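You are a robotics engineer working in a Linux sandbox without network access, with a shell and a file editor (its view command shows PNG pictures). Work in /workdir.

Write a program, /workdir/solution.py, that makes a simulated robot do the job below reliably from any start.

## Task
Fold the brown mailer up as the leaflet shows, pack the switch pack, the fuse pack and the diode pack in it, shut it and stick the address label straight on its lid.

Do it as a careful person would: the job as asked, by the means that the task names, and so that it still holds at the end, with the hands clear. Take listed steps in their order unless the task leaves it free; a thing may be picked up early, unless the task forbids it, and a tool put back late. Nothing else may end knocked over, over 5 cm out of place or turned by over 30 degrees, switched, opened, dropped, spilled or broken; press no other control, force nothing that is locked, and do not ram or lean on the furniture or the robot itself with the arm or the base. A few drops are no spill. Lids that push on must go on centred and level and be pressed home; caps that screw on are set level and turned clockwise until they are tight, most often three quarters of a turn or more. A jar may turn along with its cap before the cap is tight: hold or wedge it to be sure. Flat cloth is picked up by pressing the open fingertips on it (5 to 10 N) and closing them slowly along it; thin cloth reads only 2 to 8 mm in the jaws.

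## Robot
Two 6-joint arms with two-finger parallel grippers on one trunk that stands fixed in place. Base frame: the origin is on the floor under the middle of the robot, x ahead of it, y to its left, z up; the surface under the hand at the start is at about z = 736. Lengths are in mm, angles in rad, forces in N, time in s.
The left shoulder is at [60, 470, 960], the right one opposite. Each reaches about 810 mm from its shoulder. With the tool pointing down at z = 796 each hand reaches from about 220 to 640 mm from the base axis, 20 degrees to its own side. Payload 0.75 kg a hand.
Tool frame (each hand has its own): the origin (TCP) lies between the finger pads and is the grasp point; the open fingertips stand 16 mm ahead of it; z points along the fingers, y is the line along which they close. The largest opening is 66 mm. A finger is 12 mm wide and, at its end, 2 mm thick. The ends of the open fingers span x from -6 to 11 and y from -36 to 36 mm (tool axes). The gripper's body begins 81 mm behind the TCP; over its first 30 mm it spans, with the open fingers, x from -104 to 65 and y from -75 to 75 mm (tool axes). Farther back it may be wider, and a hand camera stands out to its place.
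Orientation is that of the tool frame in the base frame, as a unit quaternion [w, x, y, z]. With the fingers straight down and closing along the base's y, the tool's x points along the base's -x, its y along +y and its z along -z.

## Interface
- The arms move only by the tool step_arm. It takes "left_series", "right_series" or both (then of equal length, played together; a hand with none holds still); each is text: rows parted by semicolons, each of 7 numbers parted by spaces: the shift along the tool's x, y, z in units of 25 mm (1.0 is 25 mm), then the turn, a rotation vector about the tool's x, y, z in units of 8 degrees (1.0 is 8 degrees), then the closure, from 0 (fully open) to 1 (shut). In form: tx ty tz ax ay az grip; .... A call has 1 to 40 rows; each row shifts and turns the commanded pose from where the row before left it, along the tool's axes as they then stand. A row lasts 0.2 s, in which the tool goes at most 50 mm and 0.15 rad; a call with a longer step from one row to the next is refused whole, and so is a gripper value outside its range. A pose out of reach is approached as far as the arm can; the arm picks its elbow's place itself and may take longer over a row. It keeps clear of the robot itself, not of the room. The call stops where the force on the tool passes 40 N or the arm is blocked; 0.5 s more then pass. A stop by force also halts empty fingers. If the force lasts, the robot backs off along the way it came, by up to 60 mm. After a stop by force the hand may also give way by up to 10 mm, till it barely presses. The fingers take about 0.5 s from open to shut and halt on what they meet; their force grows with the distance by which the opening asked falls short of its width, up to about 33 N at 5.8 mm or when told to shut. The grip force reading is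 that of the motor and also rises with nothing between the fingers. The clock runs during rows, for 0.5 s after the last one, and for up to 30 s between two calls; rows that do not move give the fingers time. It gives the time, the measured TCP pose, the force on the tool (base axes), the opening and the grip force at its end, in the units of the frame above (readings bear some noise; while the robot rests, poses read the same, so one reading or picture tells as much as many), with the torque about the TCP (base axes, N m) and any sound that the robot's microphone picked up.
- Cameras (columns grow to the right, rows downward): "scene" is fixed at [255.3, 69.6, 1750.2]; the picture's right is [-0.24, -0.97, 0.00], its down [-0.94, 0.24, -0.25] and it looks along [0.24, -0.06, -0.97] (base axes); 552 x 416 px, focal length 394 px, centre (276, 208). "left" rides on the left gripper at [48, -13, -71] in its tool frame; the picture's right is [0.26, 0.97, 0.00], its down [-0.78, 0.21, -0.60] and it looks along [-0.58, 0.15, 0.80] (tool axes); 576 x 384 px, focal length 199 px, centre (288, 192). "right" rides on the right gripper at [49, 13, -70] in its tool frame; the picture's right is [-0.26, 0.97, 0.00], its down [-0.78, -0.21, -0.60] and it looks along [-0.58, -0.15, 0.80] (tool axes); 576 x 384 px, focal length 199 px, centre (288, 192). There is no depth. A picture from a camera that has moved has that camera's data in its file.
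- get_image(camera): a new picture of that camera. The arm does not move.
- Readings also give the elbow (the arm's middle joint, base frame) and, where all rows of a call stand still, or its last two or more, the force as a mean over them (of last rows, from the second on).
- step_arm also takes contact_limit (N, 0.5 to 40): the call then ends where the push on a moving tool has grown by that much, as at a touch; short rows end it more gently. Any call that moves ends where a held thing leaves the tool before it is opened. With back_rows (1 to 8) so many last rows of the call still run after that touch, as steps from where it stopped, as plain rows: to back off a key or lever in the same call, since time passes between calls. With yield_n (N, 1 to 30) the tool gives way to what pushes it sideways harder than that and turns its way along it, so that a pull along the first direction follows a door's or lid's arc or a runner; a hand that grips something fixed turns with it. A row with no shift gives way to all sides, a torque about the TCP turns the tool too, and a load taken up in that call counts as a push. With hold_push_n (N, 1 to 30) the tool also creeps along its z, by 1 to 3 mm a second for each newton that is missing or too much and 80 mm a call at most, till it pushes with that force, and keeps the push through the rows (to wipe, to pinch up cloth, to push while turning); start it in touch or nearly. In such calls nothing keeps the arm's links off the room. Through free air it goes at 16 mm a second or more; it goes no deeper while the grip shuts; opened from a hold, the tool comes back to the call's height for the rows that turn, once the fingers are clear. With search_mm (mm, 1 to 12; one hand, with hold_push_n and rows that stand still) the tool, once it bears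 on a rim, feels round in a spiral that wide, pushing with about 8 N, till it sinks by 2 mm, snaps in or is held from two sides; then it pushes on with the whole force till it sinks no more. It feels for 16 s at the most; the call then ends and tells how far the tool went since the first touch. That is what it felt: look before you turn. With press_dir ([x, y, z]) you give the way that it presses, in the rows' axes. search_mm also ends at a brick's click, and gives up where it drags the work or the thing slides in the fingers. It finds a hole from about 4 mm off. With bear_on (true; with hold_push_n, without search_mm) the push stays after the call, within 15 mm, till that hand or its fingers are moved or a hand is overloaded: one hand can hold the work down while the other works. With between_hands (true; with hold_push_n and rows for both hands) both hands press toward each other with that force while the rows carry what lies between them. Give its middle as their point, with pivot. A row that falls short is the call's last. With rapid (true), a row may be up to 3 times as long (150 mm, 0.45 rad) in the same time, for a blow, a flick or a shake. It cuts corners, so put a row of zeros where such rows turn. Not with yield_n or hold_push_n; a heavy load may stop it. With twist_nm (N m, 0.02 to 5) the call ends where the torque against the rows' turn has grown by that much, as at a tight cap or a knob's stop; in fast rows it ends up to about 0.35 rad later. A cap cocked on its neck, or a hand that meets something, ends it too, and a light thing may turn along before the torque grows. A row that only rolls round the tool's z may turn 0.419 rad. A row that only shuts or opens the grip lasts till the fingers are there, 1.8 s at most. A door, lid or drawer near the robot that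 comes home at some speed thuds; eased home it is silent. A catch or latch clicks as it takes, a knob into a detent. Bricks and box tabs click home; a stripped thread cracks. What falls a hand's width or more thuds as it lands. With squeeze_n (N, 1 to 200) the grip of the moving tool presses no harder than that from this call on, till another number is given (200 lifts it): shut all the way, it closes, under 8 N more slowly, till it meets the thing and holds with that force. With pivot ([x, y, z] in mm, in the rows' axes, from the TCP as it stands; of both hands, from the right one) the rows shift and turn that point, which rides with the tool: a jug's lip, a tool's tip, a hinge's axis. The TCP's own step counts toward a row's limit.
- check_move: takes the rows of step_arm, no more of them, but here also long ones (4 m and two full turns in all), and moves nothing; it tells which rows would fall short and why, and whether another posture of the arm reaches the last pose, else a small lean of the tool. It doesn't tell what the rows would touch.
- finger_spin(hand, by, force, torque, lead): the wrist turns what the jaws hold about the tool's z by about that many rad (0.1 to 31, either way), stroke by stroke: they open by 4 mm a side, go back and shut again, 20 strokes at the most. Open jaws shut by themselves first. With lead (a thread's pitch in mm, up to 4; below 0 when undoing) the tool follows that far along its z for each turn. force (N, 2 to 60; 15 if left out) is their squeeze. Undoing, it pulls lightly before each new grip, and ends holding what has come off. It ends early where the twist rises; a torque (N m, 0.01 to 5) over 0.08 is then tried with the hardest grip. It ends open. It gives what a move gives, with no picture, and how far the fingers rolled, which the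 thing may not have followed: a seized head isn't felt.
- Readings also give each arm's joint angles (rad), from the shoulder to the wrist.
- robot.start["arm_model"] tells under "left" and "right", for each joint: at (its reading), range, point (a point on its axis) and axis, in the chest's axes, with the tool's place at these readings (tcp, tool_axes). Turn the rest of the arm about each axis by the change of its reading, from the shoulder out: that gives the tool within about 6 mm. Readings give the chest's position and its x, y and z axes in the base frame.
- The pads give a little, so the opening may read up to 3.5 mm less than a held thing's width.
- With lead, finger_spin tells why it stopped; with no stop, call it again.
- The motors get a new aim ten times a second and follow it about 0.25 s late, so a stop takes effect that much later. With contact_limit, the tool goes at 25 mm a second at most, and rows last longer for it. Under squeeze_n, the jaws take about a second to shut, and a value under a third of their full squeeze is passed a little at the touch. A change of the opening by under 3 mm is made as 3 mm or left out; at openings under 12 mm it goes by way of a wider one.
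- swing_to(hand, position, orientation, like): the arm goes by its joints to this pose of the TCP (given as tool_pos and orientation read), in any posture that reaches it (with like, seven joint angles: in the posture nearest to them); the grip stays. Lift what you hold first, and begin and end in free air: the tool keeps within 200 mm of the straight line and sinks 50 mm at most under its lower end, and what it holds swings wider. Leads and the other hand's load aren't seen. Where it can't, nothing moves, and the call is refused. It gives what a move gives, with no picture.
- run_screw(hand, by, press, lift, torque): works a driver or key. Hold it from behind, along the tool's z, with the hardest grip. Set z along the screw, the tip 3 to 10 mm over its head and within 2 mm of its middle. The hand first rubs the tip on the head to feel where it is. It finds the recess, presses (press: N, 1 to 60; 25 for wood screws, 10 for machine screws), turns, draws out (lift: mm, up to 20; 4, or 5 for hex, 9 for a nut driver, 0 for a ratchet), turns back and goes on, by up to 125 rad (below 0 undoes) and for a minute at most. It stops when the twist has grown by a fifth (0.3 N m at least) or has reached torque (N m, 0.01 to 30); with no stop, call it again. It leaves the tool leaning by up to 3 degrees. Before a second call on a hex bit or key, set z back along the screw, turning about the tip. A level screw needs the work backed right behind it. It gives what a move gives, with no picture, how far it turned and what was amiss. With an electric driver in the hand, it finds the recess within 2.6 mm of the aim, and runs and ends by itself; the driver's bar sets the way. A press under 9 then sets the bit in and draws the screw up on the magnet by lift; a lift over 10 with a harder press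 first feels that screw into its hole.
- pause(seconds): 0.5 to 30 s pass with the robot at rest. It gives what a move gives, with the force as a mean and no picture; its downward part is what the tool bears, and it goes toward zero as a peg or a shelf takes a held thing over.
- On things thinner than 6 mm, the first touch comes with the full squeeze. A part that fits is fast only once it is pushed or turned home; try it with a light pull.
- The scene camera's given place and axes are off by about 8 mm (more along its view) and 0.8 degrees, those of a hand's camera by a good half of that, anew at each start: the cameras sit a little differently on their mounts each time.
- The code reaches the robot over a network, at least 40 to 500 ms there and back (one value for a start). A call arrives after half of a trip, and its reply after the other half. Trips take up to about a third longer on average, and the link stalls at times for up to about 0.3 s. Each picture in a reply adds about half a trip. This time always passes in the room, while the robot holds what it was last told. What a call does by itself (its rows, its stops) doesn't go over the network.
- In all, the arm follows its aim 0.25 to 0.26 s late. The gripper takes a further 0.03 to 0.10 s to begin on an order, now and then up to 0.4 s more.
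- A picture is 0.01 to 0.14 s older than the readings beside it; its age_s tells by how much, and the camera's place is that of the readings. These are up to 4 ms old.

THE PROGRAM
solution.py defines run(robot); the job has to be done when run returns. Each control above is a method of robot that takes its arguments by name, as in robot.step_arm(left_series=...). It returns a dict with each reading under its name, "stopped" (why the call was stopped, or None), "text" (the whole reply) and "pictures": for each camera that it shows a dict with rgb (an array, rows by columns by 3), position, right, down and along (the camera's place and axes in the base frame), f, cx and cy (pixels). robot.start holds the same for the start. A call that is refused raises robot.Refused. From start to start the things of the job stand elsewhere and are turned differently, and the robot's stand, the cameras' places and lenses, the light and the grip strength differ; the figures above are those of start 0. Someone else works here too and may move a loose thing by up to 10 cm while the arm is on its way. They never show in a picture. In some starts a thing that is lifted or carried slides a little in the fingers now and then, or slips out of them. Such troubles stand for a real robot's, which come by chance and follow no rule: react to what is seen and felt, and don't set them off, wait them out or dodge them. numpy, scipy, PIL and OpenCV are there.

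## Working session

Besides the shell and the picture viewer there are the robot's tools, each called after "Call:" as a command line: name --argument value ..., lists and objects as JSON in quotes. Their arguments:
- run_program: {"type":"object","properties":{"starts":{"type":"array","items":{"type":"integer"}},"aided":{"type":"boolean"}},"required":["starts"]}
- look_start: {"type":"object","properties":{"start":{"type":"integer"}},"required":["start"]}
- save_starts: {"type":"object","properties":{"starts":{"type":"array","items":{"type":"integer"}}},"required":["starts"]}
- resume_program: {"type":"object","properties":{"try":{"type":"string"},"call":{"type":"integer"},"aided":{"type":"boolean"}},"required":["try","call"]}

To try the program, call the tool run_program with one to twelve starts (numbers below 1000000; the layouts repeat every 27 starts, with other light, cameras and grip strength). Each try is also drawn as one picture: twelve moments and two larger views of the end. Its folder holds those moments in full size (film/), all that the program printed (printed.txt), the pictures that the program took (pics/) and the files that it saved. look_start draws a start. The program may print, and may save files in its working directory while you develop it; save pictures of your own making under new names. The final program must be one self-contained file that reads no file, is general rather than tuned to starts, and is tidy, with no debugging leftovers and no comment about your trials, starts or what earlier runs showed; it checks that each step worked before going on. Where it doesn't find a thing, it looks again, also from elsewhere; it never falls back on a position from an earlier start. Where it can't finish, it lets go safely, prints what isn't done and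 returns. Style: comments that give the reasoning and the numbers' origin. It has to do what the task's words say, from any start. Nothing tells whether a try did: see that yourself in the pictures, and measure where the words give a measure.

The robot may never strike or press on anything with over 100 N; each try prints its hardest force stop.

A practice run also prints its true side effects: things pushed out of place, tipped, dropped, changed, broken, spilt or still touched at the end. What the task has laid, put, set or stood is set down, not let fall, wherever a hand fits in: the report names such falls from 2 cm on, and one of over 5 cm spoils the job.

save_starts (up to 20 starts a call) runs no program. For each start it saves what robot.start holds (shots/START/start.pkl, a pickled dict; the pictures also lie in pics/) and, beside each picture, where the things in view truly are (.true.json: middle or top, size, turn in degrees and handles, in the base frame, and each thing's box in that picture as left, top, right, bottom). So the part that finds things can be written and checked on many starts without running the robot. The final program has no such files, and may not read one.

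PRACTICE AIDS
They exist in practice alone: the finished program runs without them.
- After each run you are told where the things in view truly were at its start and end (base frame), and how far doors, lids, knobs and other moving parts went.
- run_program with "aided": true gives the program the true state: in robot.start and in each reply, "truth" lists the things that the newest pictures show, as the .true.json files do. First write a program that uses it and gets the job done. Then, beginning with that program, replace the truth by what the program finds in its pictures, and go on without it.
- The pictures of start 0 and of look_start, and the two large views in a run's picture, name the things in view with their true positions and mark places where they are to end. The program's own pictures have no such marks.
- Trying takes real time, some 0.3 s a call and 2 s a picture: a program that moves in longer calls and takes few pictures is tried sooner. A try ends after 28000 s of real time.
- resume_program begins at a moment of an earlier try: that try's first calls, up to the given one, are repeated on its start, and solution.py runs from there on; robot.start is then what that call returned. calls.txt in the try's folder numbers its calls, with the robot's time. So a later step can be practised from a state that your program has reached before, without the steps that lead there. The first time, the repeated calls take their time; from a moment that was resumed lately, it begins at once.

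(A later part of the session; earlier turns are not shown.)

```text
While trying to roll the right side in: there is no place on the table where the arms can do this.
While trying to lay the blank down: the mailer keeps moving.
While trying to lay the blank down: the mailer does not look as expected.
While trying to lay the blank down: the mailer does not look as expected.
While trying to roll the right side in: there is no place on the table where the arms can do this.
While trying to lay the blank down: the mailer does not get to where it can be worked on.
While trying to roll the right side in: there is no place on the table where the arms can do this.
While trying to lay the blank down: the mailer keeps moving.
While trying to fold the front wall: there is no place on the table where the arms can do this.
While trying to tip the blank up: there is no place on the table where the arms can do this.
While trying to tip the blank up: there is no place on the table where the arms can do this.
While trying to fold the front wall: the mailer does not look as expected.
While trying to lay the blank down: there is no place on the table where the arms can do this.
While trying to fold the back wall: there is no place on the table where the arms can do this.
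Giving up: 6 tries to lay the blank down have failed.
Not done: lay the blank down, fold the right back ear, fold the right front ear, set the right side up, roll the right side in, press the right side home, roll the left side in, press the left side home, pack the switch pack, pack the fuse pack, pack the diode pack, centre the packs, lay the label on, press the label down.

start 196: the program ran to its end; ended at 1449 s after 670 calls; force stops 0; side effects: none; picture: runs/157_start196/film.png
truly, at the start (base frame, mm): brown mailer middle [401.0, -145.0, 745.0], turned -96.0 degrees; switch pack middle [327.0, 34.0, 752.0], turned -58.0 degrees; brown mailer inside top [405.0, -146.0, 747.0], turned -96.0 degrees; fuse pack middle [373.0, 200.0, 752.0], turned -1.0 degrees; diode pack middle [486.0, 101.0, 752.0], turned -26.0 degrees; address label middle [626.0, 42.0, 819.0], turned -91.0 degrees; brown mailer front wall middle [319.0, -137.0, 745.0], turned to 0.0 degrees (shut 90.0, open 0.0); brown mailer left front ear middle [331.0, -35.0, 745.0], turned to -0.0 degrees (shut 90.0, open 0.0); brown mailer right front ear middle [309.0, -239.0, 745.0], turned to -0.0 degrees (shut 90.0, open 0.0); brown mailer left outer wall middle [413.0, -31.0, 745.0], turned to -0.0 degrees (shut 90.0, open 0.0); brown mailer right outer wall middle [389.0, -260.0, 745.0], turned to -0.0 degrees (shut 90.0, open 0.0); brown mailer left inner wall middle [420.0, 38.0, 745.0], turned to -0.0 degrees (shut 90.0, open 0.0); brown mailer back wall middle [484.0, -154.0, 745.0], turned to -0.0 degrees (shut 90.0, open 0.0); brown mailer left wall top middle [417.0, 4.0, 745.0], turned to -0.0 degrees (shut 90.0, open 0.0); brown mailer right wall top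 middle [385.0, -294.0, 745.0], turned to -0.0 degrees (shut 90.0, open 0.0); brown mailer left back ear middle [493.0, -52.0, 745.0], turned to 0.0 degrees (shut 90.0, open 0.0)
truly, at the end (base frame, mm): address label middle [404.0, -153.0, 808.0], turned -134.0 degrees; thumb screw middle [467.0, -629.0, 802.0], turned -95.0 degrees; thumb screw middle [455.0, -771.0, 802.0], turned -95.0 degrees; case cover middle [473.0, -732.0, 803.0], turned -95.0 degrees; torch body middle [473.0, -732.0, 781.0], turned -95.0 degrees; grip clip middle [523.0, -700.0, 787.0], turned -95.0 degrees; scrap tray middle [318.0, -915.0, 756.0], turned -95.0 degrees
truly, parts that move: brown mailer front wall turns from 90 (shut) to 0 (open) degrees: 0 at the start, 0 to 137.1 on the way, 89.3 at the end; brown mailer left front ear turns from 90 (shut) to 0 (open) degrees: -0 at the start, -3.2 to 123.4 on the way, 89.4 at the end; brown mailer right front ear turns from 90 (shut) to 0 (open) degrees: -0 at the start, -3.1 to 135.6 on the way, 89.4 at the end; brown mailer left outer wall turns from 90 (shut) to 0 (open) degrees: -0 at the start, -0 to 90.4 on the way, 89.6 at the end; brown mailer right outer wall turns from 90 (shut) to 0 (open) degrees: -0 at the start, -0 to 90.4 on the way, 89.6 at the end; brown mailer left inner wall turns from 90 (shut) to 0 (open) degrees: -0 at the start, -0 to 95.1 on the way, 84.5 at the end; brown mailer back wall turns from 90 (shut) to 0 (open) degrees: -0 at the start, -0 to 138.4 on the way, 91.1 at the end; brown mailer left wall top turns from 90 (shut) to 0 (open) degrees: -0 at the start, -0 to 141.7 on the way, 94.8 at the end
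While trying to pack the fuse pack: the fuse pack is not where it was.
The mailer is packed, shut and labelled.
The label is 0 degrees off straight.

start 197: the program ran to its end; ended at 1438 s after 639 calls; force stops 0; side effects: none; picture: runs/157_start197/film.png
truly, at the start (base frame, mm): brown mailer middle [407.0, -94.0, 738.0], turned 3.0 degrees; switch pack middle [252.0, 214.0, 745.0], turned 39.0 degrees; brown mailer inside top [407.0, -90.0, 740.0], turned 3.0 degrees; fuse pack middle [346.0, 226.0, 745.0], turned 27.0 degrees; diode pack middle [359.0, 307.0, 745.0], turned 112.0 degrees; address label middle [488.0, 155.0, 812.0], turned -60.0 degrees; label feeder middle [540.0, 185.0, 774.0], turned -60.0 degrees; brown mailer tuck flap middle [393.0, 148.0, 738.0], turned to -0.0 degrees (shut 90.0, open 0.0); brown mailer left back ear middle [300.0, -18.0, 738.0], turned to 0.0 degrees (shut 90.0, open 0.0); brown mailer left outer wall middle [292.0, -100.0, 738.0], turned to -0.0 degrees (shut 90.0, open 0.0); brown mailer left wall top middle [257.0, -102.0, 738.0], turned to -0.0 degrees (shut 90.0, open 0.0); brown mailer left inner wall middle [224.0, -104.0, 738.0], turned to -0.0 degrees (shut 90.0, open 0.0); brown mailer left lid wing middle [303.0, 65.0, 738.0], turned to 0.0 degrees (shut 90.0, open 0.0); brown mailer back wall middle [402.0, -11.0, 738.0], turned to -0.0 degrees (shut 90.0, open 0.0); brown mailer left front ear middle [309.0, -181.0, 738.0], turned to -0.0 degrees (shut 90.0, open 0.0); brown mailer lid middle [398.0, 71.0, 738.0], turned to -0.0 degrees (shut 90.0, open 0.0)
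truly, at the end (base frame, mm): address label middle [467.0, -61.0, 801.0], turned -121.0 degrees; thumb screw middle [443.0, -671.0, 795.0], turned -89.0 degrees; thumb screw middle [440.0, -529.0, 795.0], turned -89.0 degrees; case cover middle [456.0, -631.0, 796.0], turned -89.0 degrees; torch body middle [456.0, -631.0, 774.0], turned -89.0 degrees; grip clip middle [503.0, -594.0, 780.0], turned -89.0 degrees; scrap tray middle [321.0, -830.0, 749.0], turned -89.0 degrees; dead battery middle [521.0, -831.0, 752.0], turned -83.0 degrees; label feeder middle [540.0, 185.0, 774.0], turned -60.0 degrees
truly, parts that move: brown mailer tuck flap turns from 90 (shut) to 0 (open) degrees: -0 at the start, -0.4 to 88.2 on the way, 88.1 at the end; brown mailer left back ear turns from 90 (shut) to 0 (open) degrees: 0 at the start, -1 to 141.5 on the way, 89.4 at the end; brown mailer left outer wall turns from 90 (shut) to 0 (open) degrees: -0 at the start, -0 to 90.4 on the way, 89.6 at the end; brown mailer left wall top turns from 90 (shut) to 0 (open) degrees: -0 at the start, -0.1 to 144.9 on the way, 94.9 at the end; brown mailer left inner wall turns from 90 (shut) to 0 (open) degrees: -0 at the start, -0 to 94.2 on the way, 84.5 at the end; brown mailer left lid wing turns from 90 (shut) to 0 (open) degrees: 0 at the start, -3.8 to 160.4 on the way, 90.4 at the end; brown mailer back wall turns from 90 (shut) to 0 (open) degrees: -0 at the start, -0 to 139.7 on the way, 91.2 at the end; brown mailer left front ear turns from 90 (shut) to 0 (open) degrees: -0 at the start, -2.2 to 121.3 on the way, 89.4 at the end
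While trying to fold the back wall: a move was cut short (out of reach).
The mailer is packed, shut and labelled.
The label is 0 degrees off straight.

start 198: the program ran to its end; ended at 1692 s after 759 calls; force stops 1, the hardest at 40 N; side effects: wp switch on the floor; wp leds on the floor; picture: runs/157_start198/film.png
truly, at the start (base frame, mm): brown mailer middle [379.0, -299.0, 734.0], turned 157.0 degrees; switch pack middle [401.0, 29.0, 740.0], turned 160.0 degrees; brown mailer inside top [377.0, -303.0, 735.0], turned 157.0 degrees; fuse pack middle [546.0, -18.0, 740.0], turned -43.0 degrees; diode pack middle [387.0, -66.0, 740.0], turned 131.0 degrees; address label middle [585.0, -59.0, 808.0], turned -107.0 degrees; brown mailer left outer wall middle [484.0, -345.0, 734.0], turned to -0.0 degrees (shut 90.0, open 0.0); brown mailer back wall middle [346.0, -375.0, 734.0], turned to -0.0 degrees (shut 90.0, open 0.0); brown mailer left back ear middle [441.0, -415.0, 734.0], turned to 0.0 degrees (shut 90.0, open 0.0); brown mailer left wall top middle [516.0, -358.0, 734.0], turned to -0.0 degrees (shut 90.0, open 0.0); brown mailer front wall middle [412.0, -223.0, 734.0], turned to 0.0 degrees (shut 90.0, open 0.0); brown mailer left front ear middle [505.0, -265.0, 734.0], turned to -0.0 degrees (shut 90.0, open 0.0); brown mailer left inner wall middle [547.0, -372.0, 734.0], turned to -0.0 degrees (shut 90.0, open 0.0); brown mailer lid middle [313.0, -450.0, 734.0], turned to -0.0 degrees (shut 90.0, open 0.0); brown mailer left lid wing middle [401.0, -488.0, 734.0], turned to 0.0 degrees (shut 90.0, open 0.0); brown mailer right outer wall middle [273.0, -253.0, 734.0], turned to -0.0 degrees (shut 90.0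, open 0.0)
truly, at the end (base frame, mm): brown mailer middle [357.0, -101.0, 734.0], turned -169.0 degrees; brown mailer inside top [358.0, -105.0, 735.0], turned -169.0 degrees; fuse pack middle [546.0, -18.0, 740.0], turned -43.0 degrees; address label middle [585.0, -59.0, 808.0], turned -107.0 degrees; thumb screw middle [311.0, -775.0, 791.0], turned -104.0 degrees; case cover middle [300.0, -878.0, 792.0], turned -104.0 degrees; grip clip middle [355.0, -854.0, 776.0], turned -104.0 degrees; thumb screw middle [276.0, -913.0, 791.0], turned -104.0 degrees; torch body middle [300.0, -878.0, 769.0], turned -104.0 degrees
truly, parts that move: brown mailer left outer wall turns from 90 (shut) to 0 (open) degrees: -0 at the start, -0 to 90.4 on the way, 89.6 at the end; brown mailer back wall turns from 90 (shut) to 0 (open) degrees: -0 at the start, -0 to 138 on the way, 89.4 at the end; brown mailer left back ear turns from 90 (shut) to 0 (open) degrees: 0 at the start, -1 to 144.4 on the way, 89.4 at the end; brown mailer left wall top turns from 90 (shut) to 0 (open) degrees: -0 at the start, -0.1 to 146.7 on the way, 88.5 at the end; brown mailer front wall turns from 90 (shut) to 0 (open) degrees: 0 at the start, 0 to 136.4 on the way, 89.2 at the end; brown mailer left front ear turns from 90 (shut) to 0 (open) degrees: -0 at the start, -2.4 to 129.8 on the way, 89.4 at the end; brown mailer left inner wall turns from 90 (shut) to 0 (open) degrees: -0 at the start, -0 to 93.3 on the way, 90.9 at the end; brown mailer lid turns from 90 (shut) to 0 (open) degrees: -0 at the start, -0 to 8.6 on the way, 0 at the end
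While trying to roll the right side in: a move was cut short (stopped in row 22 (left hand): the force on the tool passed ).
While trying to roll the right side in: it has not worked.
While trying to pack the switch pack: the switch pack is not where it was.
While trying to pack the switch pack: the switch pack is not in sight.
While trying to pack the switch pack: the switch pack is not in sight.
While trying to pack the switch pack: the switch pack is not in sight.
While trying to pack the switch pack: the switch pack is not in sight.
While trying to pack the switch pack: the switch pack is not in sight.
Giving up: 6 tries to pack the switch pack have failed.
Not done: pack the switch pack, pack the fuse pack, pack the diode pack, centre the packs, fold the right wing, fold the left wing, crease the tuck flap, shut the lid, press the lid home, lay the label on, press the label down.

start 199: the program ran to its end; ended at 1299 s after 649 calls; force stops 0; side effects: none; picture: runs/157_start199/film.png
truly, at the start (base frame, mm): brown mailer middle [407.0, -102.0, 733.0], turned -119.0 degrees; switch pack middle [289.0, 186.0, 740.0], turned -123.0 degrees; brown mailer inside top [411.0, -104.0, 735.0], turned -119.0 degrees; fuse pack middle [489.0, 170.0, 740.0], turned -89.0 degrees; diode pack middle [486.0, 262.0, 740.0], turned 163.0 degrees; address label middle [555.0, 207.0, 807.0], turned -117.0 degrees; brown mailer back wall middle [480.0, -142.0, 733.0], turned to -0.0 degrees (shut 90.0, open 0.0); brown mailer front wall middle [334.0, -63.0, 733.0], turned to 0.0 degrees (shut 90.0, open 0.0); brown mailer right outer wall middle [352.0, -203.0, 733.0], turned to -0.0 degrees (shut 90.0, open 0.0); brown mailer right back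 ear middle [430.0, -231.0, 733.0], turned to 0.0 degrees (shut 90.0, open 0.0); brown mailer right front ear middle [287.0, -153.0, 733.0], turned to -0.0 degrees (shut 90.0, open 0.0); brown mailer right wall top middle [336.0, -234.0, 733.0], turned to -0.0 degrees (shut 90.0, open 0.0); brown mailer left outer wall middle [462.0, -1.0, 733.0], turned to -0.0 degrees (shut 90.0, open 0.0); brown mailer left back ear middle [528.0, -51.0, 733.0], turned to 0.0 degrees (shut 90.0, open 0.0); brown mailer left front ear middle [384.0, 27.0, 733.0], turned to -0.0 degrees (shut 90.0, open 0.0); brown mailer lid middle [552.0, -180.0, 733.0], turned to -0.0 degrees (shut 90.0, open 0.0)
truly, at the end (base frame, mm): address label middle [449.0, -146.0, 796.0], turned -132.0 degrees; thumb screw middle [426.0, -570.0, 790.0], turned -95.0 degrees; thumb screw middle [414.0, -712.0, 790.0], turned -95.0 degrees; case cover middle [432.0, -673.0, 791.0], turned -95.0 degrees; torch body middle [432.0, -673.0, 768.0], turned -95.0 degrees; grip clip middle [482.0, -641.0, 775.0], turned -95.0 degrees; scrap tray middle [276.0, -856.0, 744.0], turned -95.0 degrees; dead battery middle [475.0, -880.0, 747.0], turned -89.0 degrees
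truly, parts that move: brown mailer back wall turns from 90 (shut) to 0 (open) degrees: -0 at the start, -0 to 138.2 on the way, 91.2 at the end; brown mailer front wall turns from 90 (shut) to 0 (open) degrees: 0 at the start, -0.1 to 136.8 on the way, 89.2 at the end; brown mailer right outer wall turns from 90 (shut) to 0 (open) degrees: -0 at the start, -0 to 90.4 on the way, 89.6 at the end; brown mailer right back ear turns from 90 (shut) to 0 (open) degrees: 0 at the start, -5.1 to 141.2 on the way, 89.5 at the end; brown mailer right front ear turns from 90 (shut) to 0 (open) degrees: -0 at the start, -2.8 to 129 on the way, 89.4 at the end; brown mailer right wall top turns from 90 (shut) to 0 (open) degrees: -0 at the start, -0.1 to 142 on the way, 87.2 at the end; brown mailer left outer wall turns from 90 (shut) to 0 (open) degrees: -0 at the start, -0 to 90.4 on the way, 89.6 at the end; brown mailer left back ear turns from 90 (shut) to 0 (open) degrees: 0 at the start, -1 to 142.5 on the way, 89.4 at the end
The mailer is packed, shut and labelled.
The label is 0 degrees off straight.

start 200: the program ran to its end; ended at 1627 s after 829 calls; force stops 1, the hardest at 40 N; side effects: none; picture: runs/157_start200/film.png
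truly, at the start (base frame, mm): brown mailer middle [380.0, -49.0, 732.0], turned 160.0 degrees; switch pack middle [290.0, 185.0, 739.0], turned -105.0 degrees; brown mailer inside top [379.0, -53.0, 734.0], turned 160.0 degrees; fuse pack middle [281.0, 330.0, 739.0], turned 118.0 degrees; diode pack middle [354.0, 261.0, 739.0], turned 87.0 degrees; address label middle [459.0, 206.0, 806.0], turned -93.0 degrees; brown mailer right outer wall middle [272.0, -10.0, 732.0], turned to -0.0 degrees (shut 90.0, open 0.0); brown mailer right wall top middle [239.0, 2.0, 732.0], turned to -0.0 degrees (shut 90.0, open 0.0); brown mailer right back ear middle [256.0, -91.0, 732.0], turned to 0.0 degrees (shut 90.0, open 0.0); brown mailer right inner wall middle [207.0, 13.0, 732.0], turned to -0.0 degrees (shut 90.0, open 0.0); brown mailer right front ear middle [311.0, 62.0, 732.0], turned to -0.0 degrees (shut 90.0, open 0.0); label feeder middle [518.0, 203.0, 768.0], turned -93.0 degrees; brown mailer back wall middle [352.0, -127.0, 732.0], turned to -0.0 degrees (shut 90.0, open 0.0); brown mailer front wall middle [408.0, 29.0, 732.0], turned to 0.0 degrees (shut 90.0, open 0.0); brown mailer right lid wing middle [235.0, -171.0, 732.0], turned to 0.0 degrees (shut 90.0, open 0.0); brown mailer lid middle [324.0, -204.0, 732.0], turned to -0.0 degrees (shut 90.0, open 0.0)
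truly, at the end (base frame, mm): brown mailer middle [466.0, -144.0, 732.0], turned -125.0 degrees; address label middle [456.0, -158.0, 795.0], turned -125.0 degrees; thumb screw middle [514.0, -608.0, 789.0], turned -82.0 degrees; case cover middle [523.0, -566.0, 790.0], turned -82.0 degrees; thumb screw middle [494.0, -467.0, 789.0], turned -82.0 degrees; scrap tray middle [412.0, -779.0, 743.0], turned -82.0 degrees; torch body middle [523.0, -566.0, 767.0], turned -82.0 degrees; grip clip middle [565.0, -524.0, 774.0], turned -82.0 degrees; label feeder middle [518.0, 203.0, 768.0], turned -93.0 degrees
truly, parts that move: brown mailer right outer wall turns from 90 (shut) to 0 (open) degrees: -0 at the start, -0 to 90.3 on the way, 89.6 at the end; brown mailer right wall top turns from 90 (shut) to 0 (open) degrees: -0 at the start, -0.1 to 139.5 on the way, 81.9 at the end; brown mailer right back ear turns from 90 (shut) to 0 (open) degrees: 0 at the start, -6.7 to 141.7 on the way, 89.5 at the end; brown mailer right inner wall turns from 90 (shut) to 0 (open) degrees: -0 at the start, -0 to 99.4 on the way, 97.4 at the end; brown mailer right front ear turns from 90 (shut) to 0 (open) degrees: -0 at the start, -1.8 to 128.5 on the way, 89.5 at the end; brown mailer back wall turns from 90 (shut) to 0 (open) degrees: -0 at the start, -0 to 139.2 on the way, 91.2 at the end; brown mailer front wall turns from 90 (shut) to 0 (open) degrees: 0 at the start, 0 to 135.9 on the way, 89.2 at the end; brown mailer right lid wing turns from 90 (shut) to 0 (open) degrees: 0 at the start, 0 to 160.1 on the way, 93 at the end
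While trying to tip the blank up: a move was cut short (stopped in row 7 (left hand): the force on the tool passed i).
While trying to roll the right side in: a move was cut short (out of reach).
While trying to pack the switch pack: the fingers have not closed squarely on the switch pack.
The mailer is packed, shut and labelled.
The label is 0 degrees off straight.
```

View /workdir/runs/157_start198/film.png

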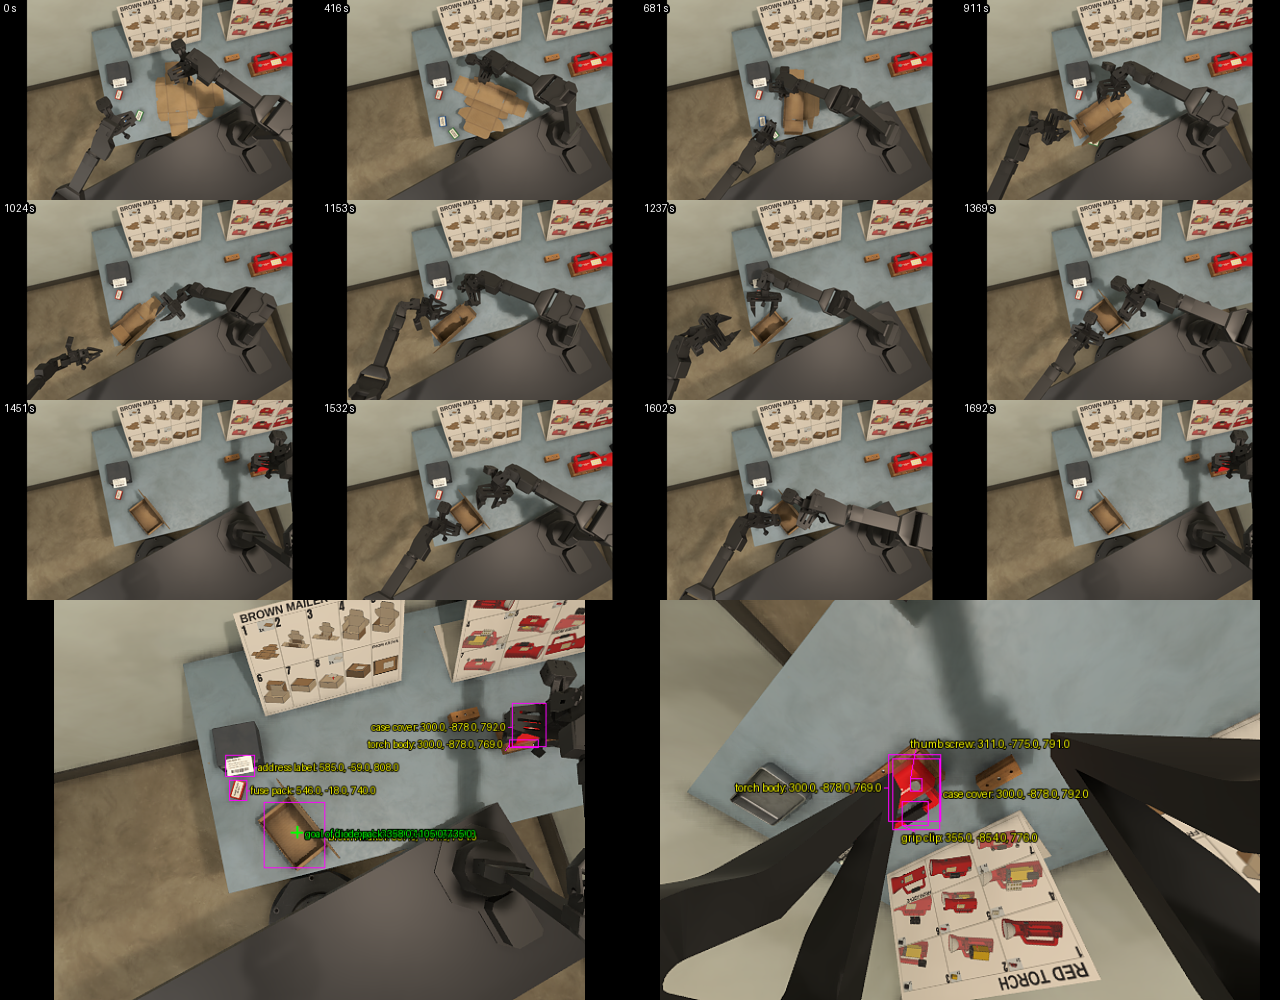

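View /workdir/runs/157_start195/film.png

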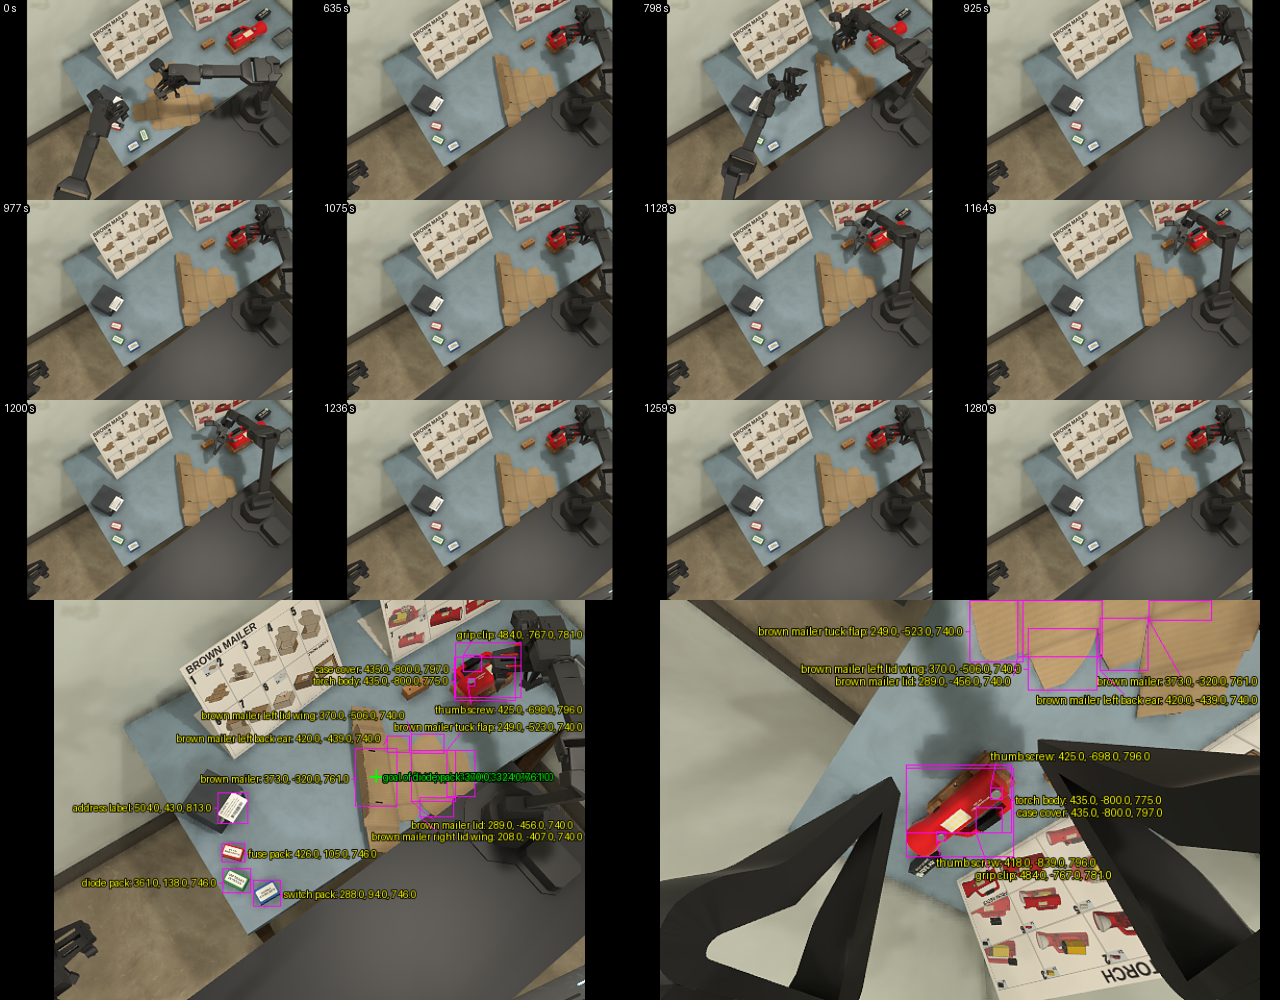

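```bash
cd /workdir && ls runs/157_start198/pics | grep scene.png | tr '\n' ' '; echo; ls runs/157_start195/pics | grep scene.png | tr '\n' ' '; sed -n 50,54p runs/157_start198/calls.txt | cut -c1-200
```

```text
000_scene.png 005_scene.png 064_scene.png 080_scene.png 083_scene.png 094_scene.png 098_scene.png 102_scene.png 110_scene.png 114_scene.png 118_scene.png 122_scene.png 126_scene.png 134_scene.png 138_scene.png 142_scene.png 146_scene.png 154_scene.png 158_scene.png 162_scene.png 166_scene.png 174_scene.png 178_scene.png 182_scene.png 190_scene.png 194_scene.png 198_scene.png 202_scene.png 210_scene.png 214_scene.png 218_scene.png 225_scene.png 238_scene.png 242_scene.png 254_scene.png 258_scene.png 264_scene.png 267_scene.png 275_scene.png 289_scene.png 293_scene.png 300_scene.png 303_scene.png 310_scene.png 321_scene.png 325_scene.png 333_scene.png 336_scene.png 343_scene.png 354_scene.png 358_scene.png 365_scene.png 368_scene.png 375_scene.png 385_scene.png 389_scene.png 396_scene.png 399_scene.png 406_scene.png 417_scene.png 421_scene.png 428_scene.png 431_scene.png 438_scene.png 441_scene.png 447_scene.png 451_scene.png 458_scene.png 469_scene.png 472_scene.png 476_scene.png 483_scene.png 487_scene.png 494_scene.png 504_scene.png 508_scene.png 511_scene.png 515_scene.png 522_scene.png 532_scene.png 536_scene.png 543_scene.png 554_scene.png 558_scene.png 565_scene.png 576_scene.png 580_scene.png 587_scene.png 597_scene.png 601_scene.png 608_scene.png 620_scene.png 624_scene.png 631_scene.png 636_scene.png 639_scene.png 645_scene.png 665_scene.png 668_scene.png 674_scene.png 697_scene.png 700_scene.png 706_scene.png 723_scene.png 726_scene.png 732_scene.png 748_scene.png 751_scene.png 757_scene.png 776_scene.png 779_scene.png 
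000_scene.png 005_scene.png 071_scene.png 087_scene.png 090_scene.png 102_scene.png 106_scene.png 110_scene.png 121_scene.png 125_scene.png 129_scene.png 133_scene.png 145_scene.png 149_scene.png 153_scene.png 157_scene.png 167_scene.png 171_scene.png 175_scene.png 179_scene.png 187_scene.png 191_scene.png 195_scene.png 199_scene.png 209_scene.png 213_scene.png 218_scene.png 225_scene.png 240_scene.png 244_scene.png 255_scene.png 259_scene.png 266_scene.png 269_scene.png 275_scene.png 278_scene.png 284_scene.png 287_scene.png 290_scene.png 293_scene.png 299_scene.png 303_scene.png 307_scene.png 310_scene.png 313_scene.png 323_scene.png 327_scene.png 328_scene.png 329_scene.png 332_scene.png 337_scene.png 338_scene.png 339_scene.png 342_scene.png 347_scene.png 348_scene.png 349_scene.png 351_scene.png 354_scene.png 357_scene.png 360_scene.png 361_scene.png 362_scene.png 365_scene.png 369_scene.png 372_scene.png 382_scene.png 385_scene.png 386_scene.png 387_scene.png 390_scene.png 394_scene.png 404_scene.png 409_scene.png 410_scene.png 411_scene.png 414_scene.png 419_scene.png 420_scene.png 421_scene.png 424_scene.png 428_scene.png 431_scene.png 432_scene.png 433_scene.png 436_scene.png 440_scene.png 441_scene.png 442_scene.png 445_scene.png 449_scene.png 452_scene.png 455_scene.png 456_scene.png 457_scene.png 460_scene.png 464_scene.png 465_scene.png 466_scene.png 469_scene.png 474_scene.png 475_scene.png 476_scene.png 479_scene.png 484_scene.png 485_scene.png 486_scene.png 489_scene.png 493_scene.png 503_scene.png 508_scene.png 509_scene.png 510_scene.png 513_scene.png 517_scene.png 520_scene.png 528_scene.png 531_scene.png 540_scene.png 543_scene.png 551_scene.png 554_scene.png 562_scene.png 565_scene.png 574_scene.png 577_scene.png 585_scene.png 588_scene.png 591_scene.png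 594_scene.png 597_scene.png 598_scene.png 599_scene.png 602_scene.png 606_scene.png 607_scene.png 608_scene.png 611_scene.png 50 98.3 s step_arm
51 98.4 s get_image
52 110.5 s step_arm
53 110.6 s get_image
54 111.9 s step_arm
```

```bash
cd /workdir && P=runs/157_start195/pics; Q=runs/157_start198/pics; python3 dev/sheet.py 6 0.45 $(for n in 125 157 191 218 240 255 269 278 287 299 310 323; do echo $P/${n}_scene.png; done) $(for n in 225 289 354 417 421 431 441 451 469 476 487 515; do echo $Q/${n}_scene.png; done); cat dev/hooks.py | sed -n '1,60p' | cut -c1-220
```

```text
# ---- development hooks (not part of the final program) ----
import pickle, time, os, sys, traceback, json
np.set_printoptions(suppress=True, linewidth=220, precision=1)
SHORT={'bottom':'tip','front wall':'F','back wall':'B','right front ear':'RFe','right back ear':'RBe','left front ear':'LFe','left back ear':'LBe','right outer wall':'Ro','right wall top':'Rt','right inner wall':'Ri','le
def tname(n): return 'brown mailer '+{'tuck':'tuck flap','right wing':'right lid wing','left wing':'left lid wing'}.get(n,n)
def astr(A): return ' '.join(f'{SHORT[k]}{v:.0f}' for k,v in A.items() if k in SHORT and abs(v)>1.5)
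B=None
class Spy:
    def __init__(s,robot,n=0):
        s.r=robot; s.start=robot.start; s.Refused=robot.Refused; s.n=n; s.truth={}; s.fresh={}; s.f=open('log.txt','w',buffering=1); s.pk=open('log.pkl','wb'); s.t=0; s.t0=time.time(); s.note(robot.start)
        global SPY; SPY=s
    def note(s,r):
        s.fresh={t['name']:t for t in r.get('truth') or []}; s.truth.update(s.fresh); s.t=r.get('time',s.t)
    def __getattr__(s,k):
        if k.startswith('__'): raise AttributeError(k)
        def call(**kw):
            r=getattr(s.r,k)(**kw); s.n+=1; s.note(r)
            e={a:b for a,b in r.items() if a!='pictures'}; e.update(n=s.n,call=k,camera=kw.get('camera'),cmd=B and {a.name:(a.sent,a.q,a.sense,a.push,a.zero,a.trim,a.foot,a.mount) for a in B.rig.arms},mailer=B and B.mail
            pickle.dump(e,s.pk); s.pk.flush()
            if r.get('stopped'): log('STOP',r['stopped'][11:50])
            for l in r.get('text','').split('\n'):
                if 'heard' in l or 'short' in l: INFO.append(l[:40].replace('heard: ','')+str(s.n))
            return r
        return call
    def angles(s):
        A={n:s.truth[tname(n)]['now'] for n in NAMES if tname(n) in s.truth}; t=s.truth.get('brown mailer',{}).get('tilt',0)
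        return dict(A,bottom=t*(t>12))
    def tstr(s):
        m=s.truth.get('brown mailer')
        return (f"M{[int(v) for v in m['centre']]}/{m['yaw']:.0f}/{m['tilt']:.0f} " if m else '')+astr(s.angles())
def log(*a): print(SPY.n,f'{SPY.t:.0f}s',*a,file=SPY.f)
def save(b,tag):
    rig=b.rig
    st=dict(n=SPY.n,truth=SPY.truth,arms=[dict(a.__dict__,load=a.load and (a.load.name,tuple(a.load.grip),a.load.width,a.load.origin)) for a in rig.arms],rig={k:v for k,v in rig.__dict__.items() if k not in('robot','left
            pose=b.mailer.pose,angles=b.mailer.angles,room=b.room.__dict__,rest={k:v for k,v in b.__dict__.items() if k not in('rig','mailer','room')})
    import gzip; pickle.dump(st,gzip.open(f'state_{SPY.n}.gz','wb',1)); log('SAVED',tag)
def load(b):
    """resume: find the saved state whose readings equal robot.start"""
    import gzip,glob
    me=os.getcwd().split('_')[-1]
    for f in [os.environ['STATE']] if 'STATE' in os.environ else [f for f in open('/workdir/dev/resume.txt').read().split() if f.split('/')[0].split('_')[-1]==me]:
        st=pickle.load(gzip.open(f'/workdir/runs/{f}.gz' if '/' in f else f'/workdir/mock/{f}.gz'))
        if all(norm(np.subtract(st['arms'][0]['reply'][k],SPY.start[k]))<3 for k in('left_tool_pos','right_tool_pos')) and abs(st['arms'][0]['reply']['time']-SPY.start['time'])<10: break
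    else: raise SystemExit('no state matches')
    SPY.n=st['n']; SPY.truth={**st['truth'],**SPY.truth}
    for a,d in zip(b.rig.arms,st['arms']): a.habits=np.zeros((2,6)); a.load=None; a.__dict__.update(d); a.load=a.load and Load(a.load[0],Ways(*a.load[1]),a.load[2],a.load[-1])
    b.rig.clicks=0; b.rig.squeeze=200; b.delivered=set(); b.centred=False; b.label=None; b.latched=set(); b.wanted=None; b.cleared=st['angles']['back wall']>5; b.tries=Counter(); b.attempted={}; b.rig.__dict__.update(st[
    if 'things' not in st['rest']: b.things=dict(b.packs,label=b.label); del b.packs; b.label=None
    b.room.put_packs(b.things,b.wanted)
def ps(p): return f'({p[0,3]:.1f},{p[1,3]:.1f})/{yaw_of(p):.1f}'
def wstr(p):
    w=p.stroke.ways; a=w.axes[p.way]; z=-a[:3,2]; az=heading(z); el=np.degrees(np.arcsin(np.clip(z[2],-1,1))); r=-yaw_of(inverse(leaning(az,el,0))@a)%360
    return f'{p.arm.name[0].upper()}@{w.spot[p.way].round().astype(int).tolist()} az{az:.0f} el{el:.0f} r{r:.0f} f{w.follow[p.way]}'.replace(', ',',')
def tipm(b,arm,finger=0,gap=OPEN): return apply(inverse(b.mailer.pose)@arm.tool(),fingertip(finger,gap))
def fm(b,arm): return rotate(inverse(b.mailer.pose),arm.reading('wrist_force')).round()
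def trace(cls,name,show):
    f=getattr(cls,name)
    def g(self,*a,**k):
        r=f(self,*a,**k); t=show(self,r,*a,**k)
        if t: log(name,t)
```

View /workdir/v/s.png

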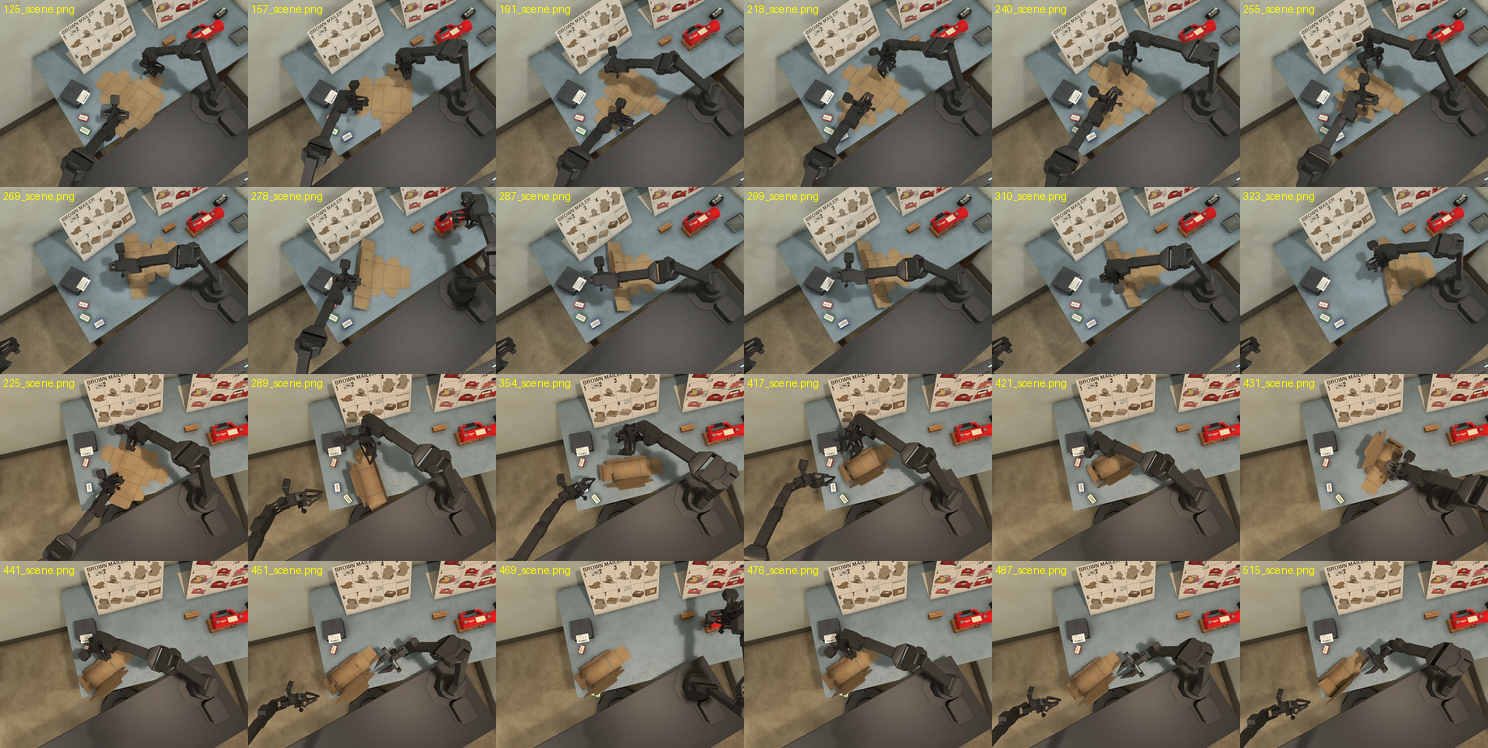

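```bash
cd /workdir && cat >> dev/aid.py <<'E'
trace(Stations,'best_for',lambda s,r,*a:'none' if r is None else ps(s.poses[r])+' nudging'*s.room.nudging)
trace(Handler,'slide',lambda b,r,t:'' if r else 'no hold')
E
cat > dev/x_early.py <<'E'
def main(robot):
    b=begin(robot,Job)
    f=Job.fold
    def g(b,step,fo):
        if 'left' in step.name or ('195' in os.getcwd() and 'ear' in step.name): 1/0
        try: f(b,step,fo)
        except Setback as e:
            if 'no place' in str(e): save(b,''); log(e); 1/0
            raise
    Job.fold=g
    b.work()
E
python3 build.py dev/aid.py dev/x_early.py
```

```text
(no output)
```

Call:
run_program --starts '[195,198]' --aided true

```text
start 195: the program crashed; ended at 478 s after 240 calls; force stops 0; side effects: none; picture: runs/158_start195/film.png
truly, at the start (base frame, mm): brown mailer middle [338.0, -195.0, 739.0], turned -117.0 degrees; switch pack middle [288.0, 94.0, 746.0], turned 85.0 degrees; brown mailer inside top [341.0, -197.0, 741.0], turned -117.0 degrees; fuse pack middle [426.0, 105.0, 746.0], turned 38.0 degrees; diode pack middle [302.0, 19.0, 746.0], turned -14.0 degrees; address label middle [504.0, 43.0, 813.0], turned -66.0 degrees; brown mailer front wall middle [264.0, -157.0, 739.0], turned to 0.0 degrees (shut 90.0, open 0.0); brown mailer left front ear middle [313.0, -67.0, 739.0], turned to -0.0 degrees (shut 90.0, open 0.0); brown mailer left outer wall middle [391.0, -93.0, 739.0], turned to -0.0 degrees (shut 90.0, open 0.0); brown mailer back wall middle [411.0, -233.0, 739.0], turned to -0.0 degrees (shut 90.0, open 0.0); brown mailer left wall top middle [407.0, -62.0, 739.0], turned to -0.0 degrees (shut 90.0, open 0.0); brown mailer left back ear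 middle [457.0, -142.0, 739.0], turned to 0.0 degrees (shut 90.0, open 0.0); brown mailer right front ear middle [218.0, -249.0, 739.0], turned to -0.0 degrees (shut 90.0, open 0.0); brown mailer right outer wall middle [285.0, -297.0, 739.0], turned to -0.0 degrees (shut 90.0, open 0.0); brown mailer left inner wall middle [422.0, -32.0, 739.0], turned to -0.0 degrees (shut 90.0, open 0.0); brown mailer right back ear middle [363.0, -324.0, 739.0], turned to 0.0 degrees (shut 90.0, open 0.0)
truly, at the end (base frame, mm): brown mailer middle [342.0, -179.0, 739.0], turned -10.0 degrees; switch pack middle [288.0, 94.0, 746.0], turned 85.0 degrees; brown mailer inside top [343.0, -175.0, 741.0], turned -10.0 degrees; fuse pack middle [426.0, 105.0, 746.0], turned 38.0 degrees; diode pack middle [361.0, 138.0, 746.0], turned -152.0 degrees; address label middle [504.0, 43.0, 813.0], turned -66.0 degrees; brown mailer tuck flap middle [356.0, -98.0, 927.0], turned to 0.0 degrees (shut 90.0, open 0.0); brown mailer right lid wing middle [448.0, -126.0, 851.0], turned to 0.0 degrees (shut 90.0, open 0.0); brown mailer lid middle [354.0, -110.0, 851.0], turned to 1.4 degrees (shut 90.0, open 0.0); brown mailer left lid wing middle [260.0, -94.0, 851.0], turned to 0.3 degrees (shut 90.0, open 0.0); brown mailer right front ear middle [433.0, -253.0, 769.0], turned to -1.4 degrees (shut 90.0, open 0.0); brown mailer right back ear middle [453.0, -141.0, 769.0], turned to -1.1 degrees (shut 90.0, open 0.0); brown mailer front wall middle [332.0, -235.0, 770.0], turned to 80.5 degrees (shut 90.0, open 0.0); brown mailer back wall middle [352.0, -123.0, 771.0], turned to 79.7 degrees (shut 90.0, open 0.0); brown mailer right outer wall middle [455.0, -199.0, 739.0], turned to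 -0.0 degrees (shut 90.0, open 0.0); brown mailer right wall top middle [490.0, -205.0, 739.0], turned to 0.4 degrees (shut 90.0, open 0.0)
truly, parts that move: brown mailer front wall turns from 90 (shut) to 0 (open) degrees: 0 at the start, 0 to 135.6 on the way, 80.5 at the end; brown mailer left front ear turns from 90 (shut) to 0 (open) degrees: -0 at the start, -1.5 to -0 on the way, -1.4 at the end; brown mailer left outer wall turns from 90 (shut) to 0 (open) degrees: -0 at the start, -0 to 1.1 on the way, 0.2 at the end; brown mailer back wall turns from 90 (shut) to 0 (open) degrees: -0 at the start, -0 to 137 on the way, 79.7 at the end; brown mailer left wall top turns from 90 (shut) to 0 (open) degrees: -0 at the start, -0.1 to -0 on the way, -0.1 at the end; brown mailer left back ear turns from 90 (shut) to 0 (open) degrees: 0 at the start, -1.1 to 0.3 on the way, -1.1 at the end; brown mailer right front ear turns from 90 (shut) to 0 (open) degrees: -0 at the start, -1.5 to -0 on the way, -1.4 at the end; brown mailer right outer wall turns from 90 (shut) to 0 (open) degrees: -0 at the start, -0 to 1.1 on the way, -0 at the end
test

start 198: the program crashed; ended at 877 s after 453 calls; force stops 0; side effects: none; picture: runs/158_start198/film.png
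truly, at the start (base frame, mm): brown mailer middle [379.0, -299.0, 734.0], turned 157.0 degrees; switch pack middle [401.0, 29.0, 740.0], turned 160.0 degrees; brown mailer inside top [377.0, -303.0, 735.0], turned 157.0 degrees; fuse pack middle [546.0, -18.0, 740.0], turned -43.0 degrees; diode pack middle [387.0, -66.0, 740.0], turned 131.0 degrees; address label middle [585.0, -59.0, 808.0], turned -107.0 degrees; brown mailer left outer wall middle [484.0, -345.0, 734.0], turned to -0.0 degrees (shut 90.0, open 0.0); brown mailer back wall middle [346.0, -375.0, 734.0], turned to -0.0 degrees (shut 90.0, open 0.0); brown mailer left back ear middle [441.0, -415.0, 734.0], turned to 0.0 degrees (shut 90.0, open 0.0); brown mailer left wall top middle [516.0, -358.0, 734.0], turned to -0.0 degrees (shut 90.0, open 0.0); brown mailer front wall middle [412.0, -223.0, 734.0], turned to 0.0 degrees (shut 90.0, open 0.0); brown mailer left front ear middle [505.0, -265.0, 734.0], turned to -0.0 degrees (shut 90.0, open 0.0); brown mailer left inner wall middle [547.0, -372.0, 734.0], turned to -0.0 degrees (shut 90.0, open 0.0); brown mailer lid middle [313.0, -450.0, 734.0], turned to -0.0 degrees (shut 90.0, open 0.0); brown mailer left lid wing middle [401.0, -488.0, 734.0], turned to 0.0 degrees (shut 90.0, open 0.0); brown mailer right outer wall middle [273.0, -253.0, 734.0], turned to -0.0 degrees (shut 90.0, open 0.0)
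truly, at the end (base frame, mm): brown mailer middle [511.0, -225.0, 734.0], turned -70.0 degrees; switch pack middle [401.0, 29.0, 740.0], turned 160.0 degrees; brown mailer inside top [515.0, -224.0, 735.0], turned -70.0 degrees; fuse pack middle [546.0, -18.0, 740.0], turned -43.0 degrees; diode pack middle [312.0, 5.0, 740.0], turned -170.0 degrees; address label middle [585.0, -59.0, 808.0], turned -107.0 degrees; brown mailer tuck flap middle [563.0, -206.0, 924.0], turned to -0.1 degrees (shut 90.0, open 0.0); brown mailer lid middle [562.0, -207.0, 847.0], turned to 1.2 degrees (shut 90.0, open 0.0); brown mailer front wall middle [462.0, -243.0, 765.0], turned to 88.1 degrees (shut 90.0, open 0.0); brown mailer right wall top middle [538.0, -301.0, 797.0], turned to 82.3 degrees (shut 90.0, open 0.0); brown mailer left lid wing middle [530.0, -117.0, 847.0], turned to -0.5 degrees (shut 90.0, open 0.0); brown mailer right lid wing middle [595.0, -296.0, 847.0], turned to 0.2 degrees (shut 90.0, open 0.0); brown mailer right front ear middle [510.0, -311.0, 765.0], turned to 89.4 degrees (shut 90.0, open 0.0); brown mailer right inner wall middle [537.0, -297.0, 767.0], turned to 97.0 degrees (shut 90.0, open 0.0); brown mailer left front ear middle [426.0, -147.0, 764.0], turned to -1.3 degrees (shut 90.0, open 0.0); brown mailer right outer wall middle [540.0, -304.0, 766.0], turned to 89.6 degrees (shut 90.0, open 0.0)
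truly, parts that move: brown mailer left outer wall turns from 90 (shut) to 0 (open) degrees: -0 at the start, -0 to 1.4 on the way, 1.4 at the end; brown mailer back wall turns from 90 (shut) to 0 (open) degrees: -0 at the start, -0 to 140.2 on the way, 87.9 at the end; brown mailer left back ear turns from 90 (shut) to 0 (open) degrees: 0 at the start, -1 to 1.3 on the way, -1 at the end; brown mailer left wall top turns from 90 (shut) to 0 (open) degrees: -0 at the start, -0.1 to 1.1 on the way, 0.8 at the end; brown mailer front wall turns from 90 (shut) to 0 (open) degrees: 0 at the start, -0.1 to 135.6 on the way, 88.1 at the end; brown mailer left front ear turns from 90 (shut) to 0 (open) degrees: -0 at the start, -1.5 to -0 on the way, -1.3 at the end; brown mailer left inner wall turns from 90 (shut) to 0 (open) degrees: -0 at the start, -0 to 1 on the way, 0.8 at the end; brown mailer lid turns from 90 (shut) to 0 (open) degrees: -0 at the start, -3 to 10.3 on the way, 1.2 at the end
test
```

```bash
cd /workdir && P=runs/157_start195/pics; python3 - <<'E'
from PIL import Image,ImageDraw
ns=[266,269,275,278,284,287,290,293,299,303,307,310,313,323,327]
S=Image.new('RGB',(5*260,3*230))
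for k,n in enumerate(ns):
    im=Image.open(f'/workdir/runs/157_start195/pics/{n}_scene.png').crop((170,70,430,300)); ImageDraw.Draw(im).text((2,2),str(n),fill='yellow'); S.paste(im,(k%5*260,k//5*230))
S.save('/workdir/v/s.png')
E
grep -E "best_for|tow|drag|slide|FOLD" runs/158_start195/log.txt | cut -c1-110 | tail -9;  grep -E "best_for|tow|slide|FOLD" runs/158_start198/log.txt | cut -c1-110 | tail -12; cat dev/mock.py | cut -c1-250
```

```text
103 214s drag (300.0,-220.0)/-60.0
126 244s drag (360.0,-240.0)/-10.0
146 268s drag (420.0,-240.0)/10.0
166 292s drag (420.0,-240.0)/10.0
193 341s FOLD 65 tip blank up D D D D D @173 > F14 B36 tip36
207 388s FOLD 193 front wall @196 > F81 tip0
207 388s best_for (340.0,-180.0)/-10.0
214 411s tow R@[55,-94,2] az-90 el0 r90 f0(340.0,-180.0)/-10.0
240 476s FOLD 207 back wall t @220 > B80
330 614s FOLD 285 R back ear t t @312 > B74 RBe86
330 614s best_for (340.0,-220.0)/-110.0
355 663s FOLD 330 crease R wall top @334 > Rt79
376 702s FOLD 355 R front ear @359 > RFe89
376 702s best_for (440.0,-180.0)/90.0
385 739s tow R@[-55,-94,2] az-90 el0 r270 f0(440.0,-180.0)/90.0
410 774s FOLD 376 set R side up t @391 > Ro37
410 774s best_for (380.0,-340.0)/-60.0
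418 807s tow R@[-55,-94,2] az-78 el0 r90 f0(380.0,-340.0)/-60.0
420 807s best_for (520.0,-220.0)/-70.0
428 829s tow R@[55,-94,2] az-90 el0 r90 f0(520.0,-220.0)/-70.0
453 877s FOLD 410 roll R side in t t @434 ERR440[B+13] click446 > F88 B88 Ro90 Ri97
"""dry run of solution.py from a saved state, without physics or pictures: python3 dev/mock.py [state]"""
import sys,os,gzip,pickle; sys.path.insert(0,os.environ.get('SOLDIR','/workdir'))
os.makedirs('/tmp/mock',exist_ok=True); os.chdir('/tmp/mock')
import solution as S, numpy as np
f=sys.argv[1] if len(sys.argv)>1 else open('/workdir/dev/resume.txt').read().split()[0]
st=pickle.load(gzip.open(f'/workdir/runs/{f}.gz' if '/' in f else f'/workdir/mock/{f}.gz'))
d='/tmp/mock/'+f.replace('/','_'); os.makedirs(d,exist_ok=True); os.chdir(d)
os.environ['STATE']=f
class R:
    start=st['arms'][0]['reply']; Refused=KeyError
def move(self,*paths,**k):
    for p in paths:
        if p.rows:
            for r in p.rows: p.arm.command(r)
    S.SPY.t+=.2*max([len(p.rows) for p in paths],default=0)+1; S.SPY.n+=1; self.clicks+=1
S.Rig.move=move; S.Rig.settle=lambda *a,**k:None; S.Rig.pause=lambda *a:None; S.Arm.joints=lambda s:s.q
def look(s,*a,guesses=(),**k):
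    if guesses: s.mailer=guesses[0]
    s.room.put_packs(s.things,s.wanted); return 1
S.Bench.look=look; S.Rig.view=lambda *a:None; S.fit_label=lambda v,p:p; S.spot_closely=lambda v,n,c,g,*a,**k:(1,g); S.Arm.reading=lambda s,k:np.array(s.gap+8*(s.gap>0) if 'grip' in k else [0,0,0.]); S.MOCK=True; S.save=lambda *a:None
try: S.run(R)
except SystemExit: pass
print(open('log.txt').read(),end='')
import resource; open('log.txt','a').write(f'MEM {resource.getrusage(0).ru_maxrss//1000}\n') if 'DONE' in open('log.txt').read() else 0
```

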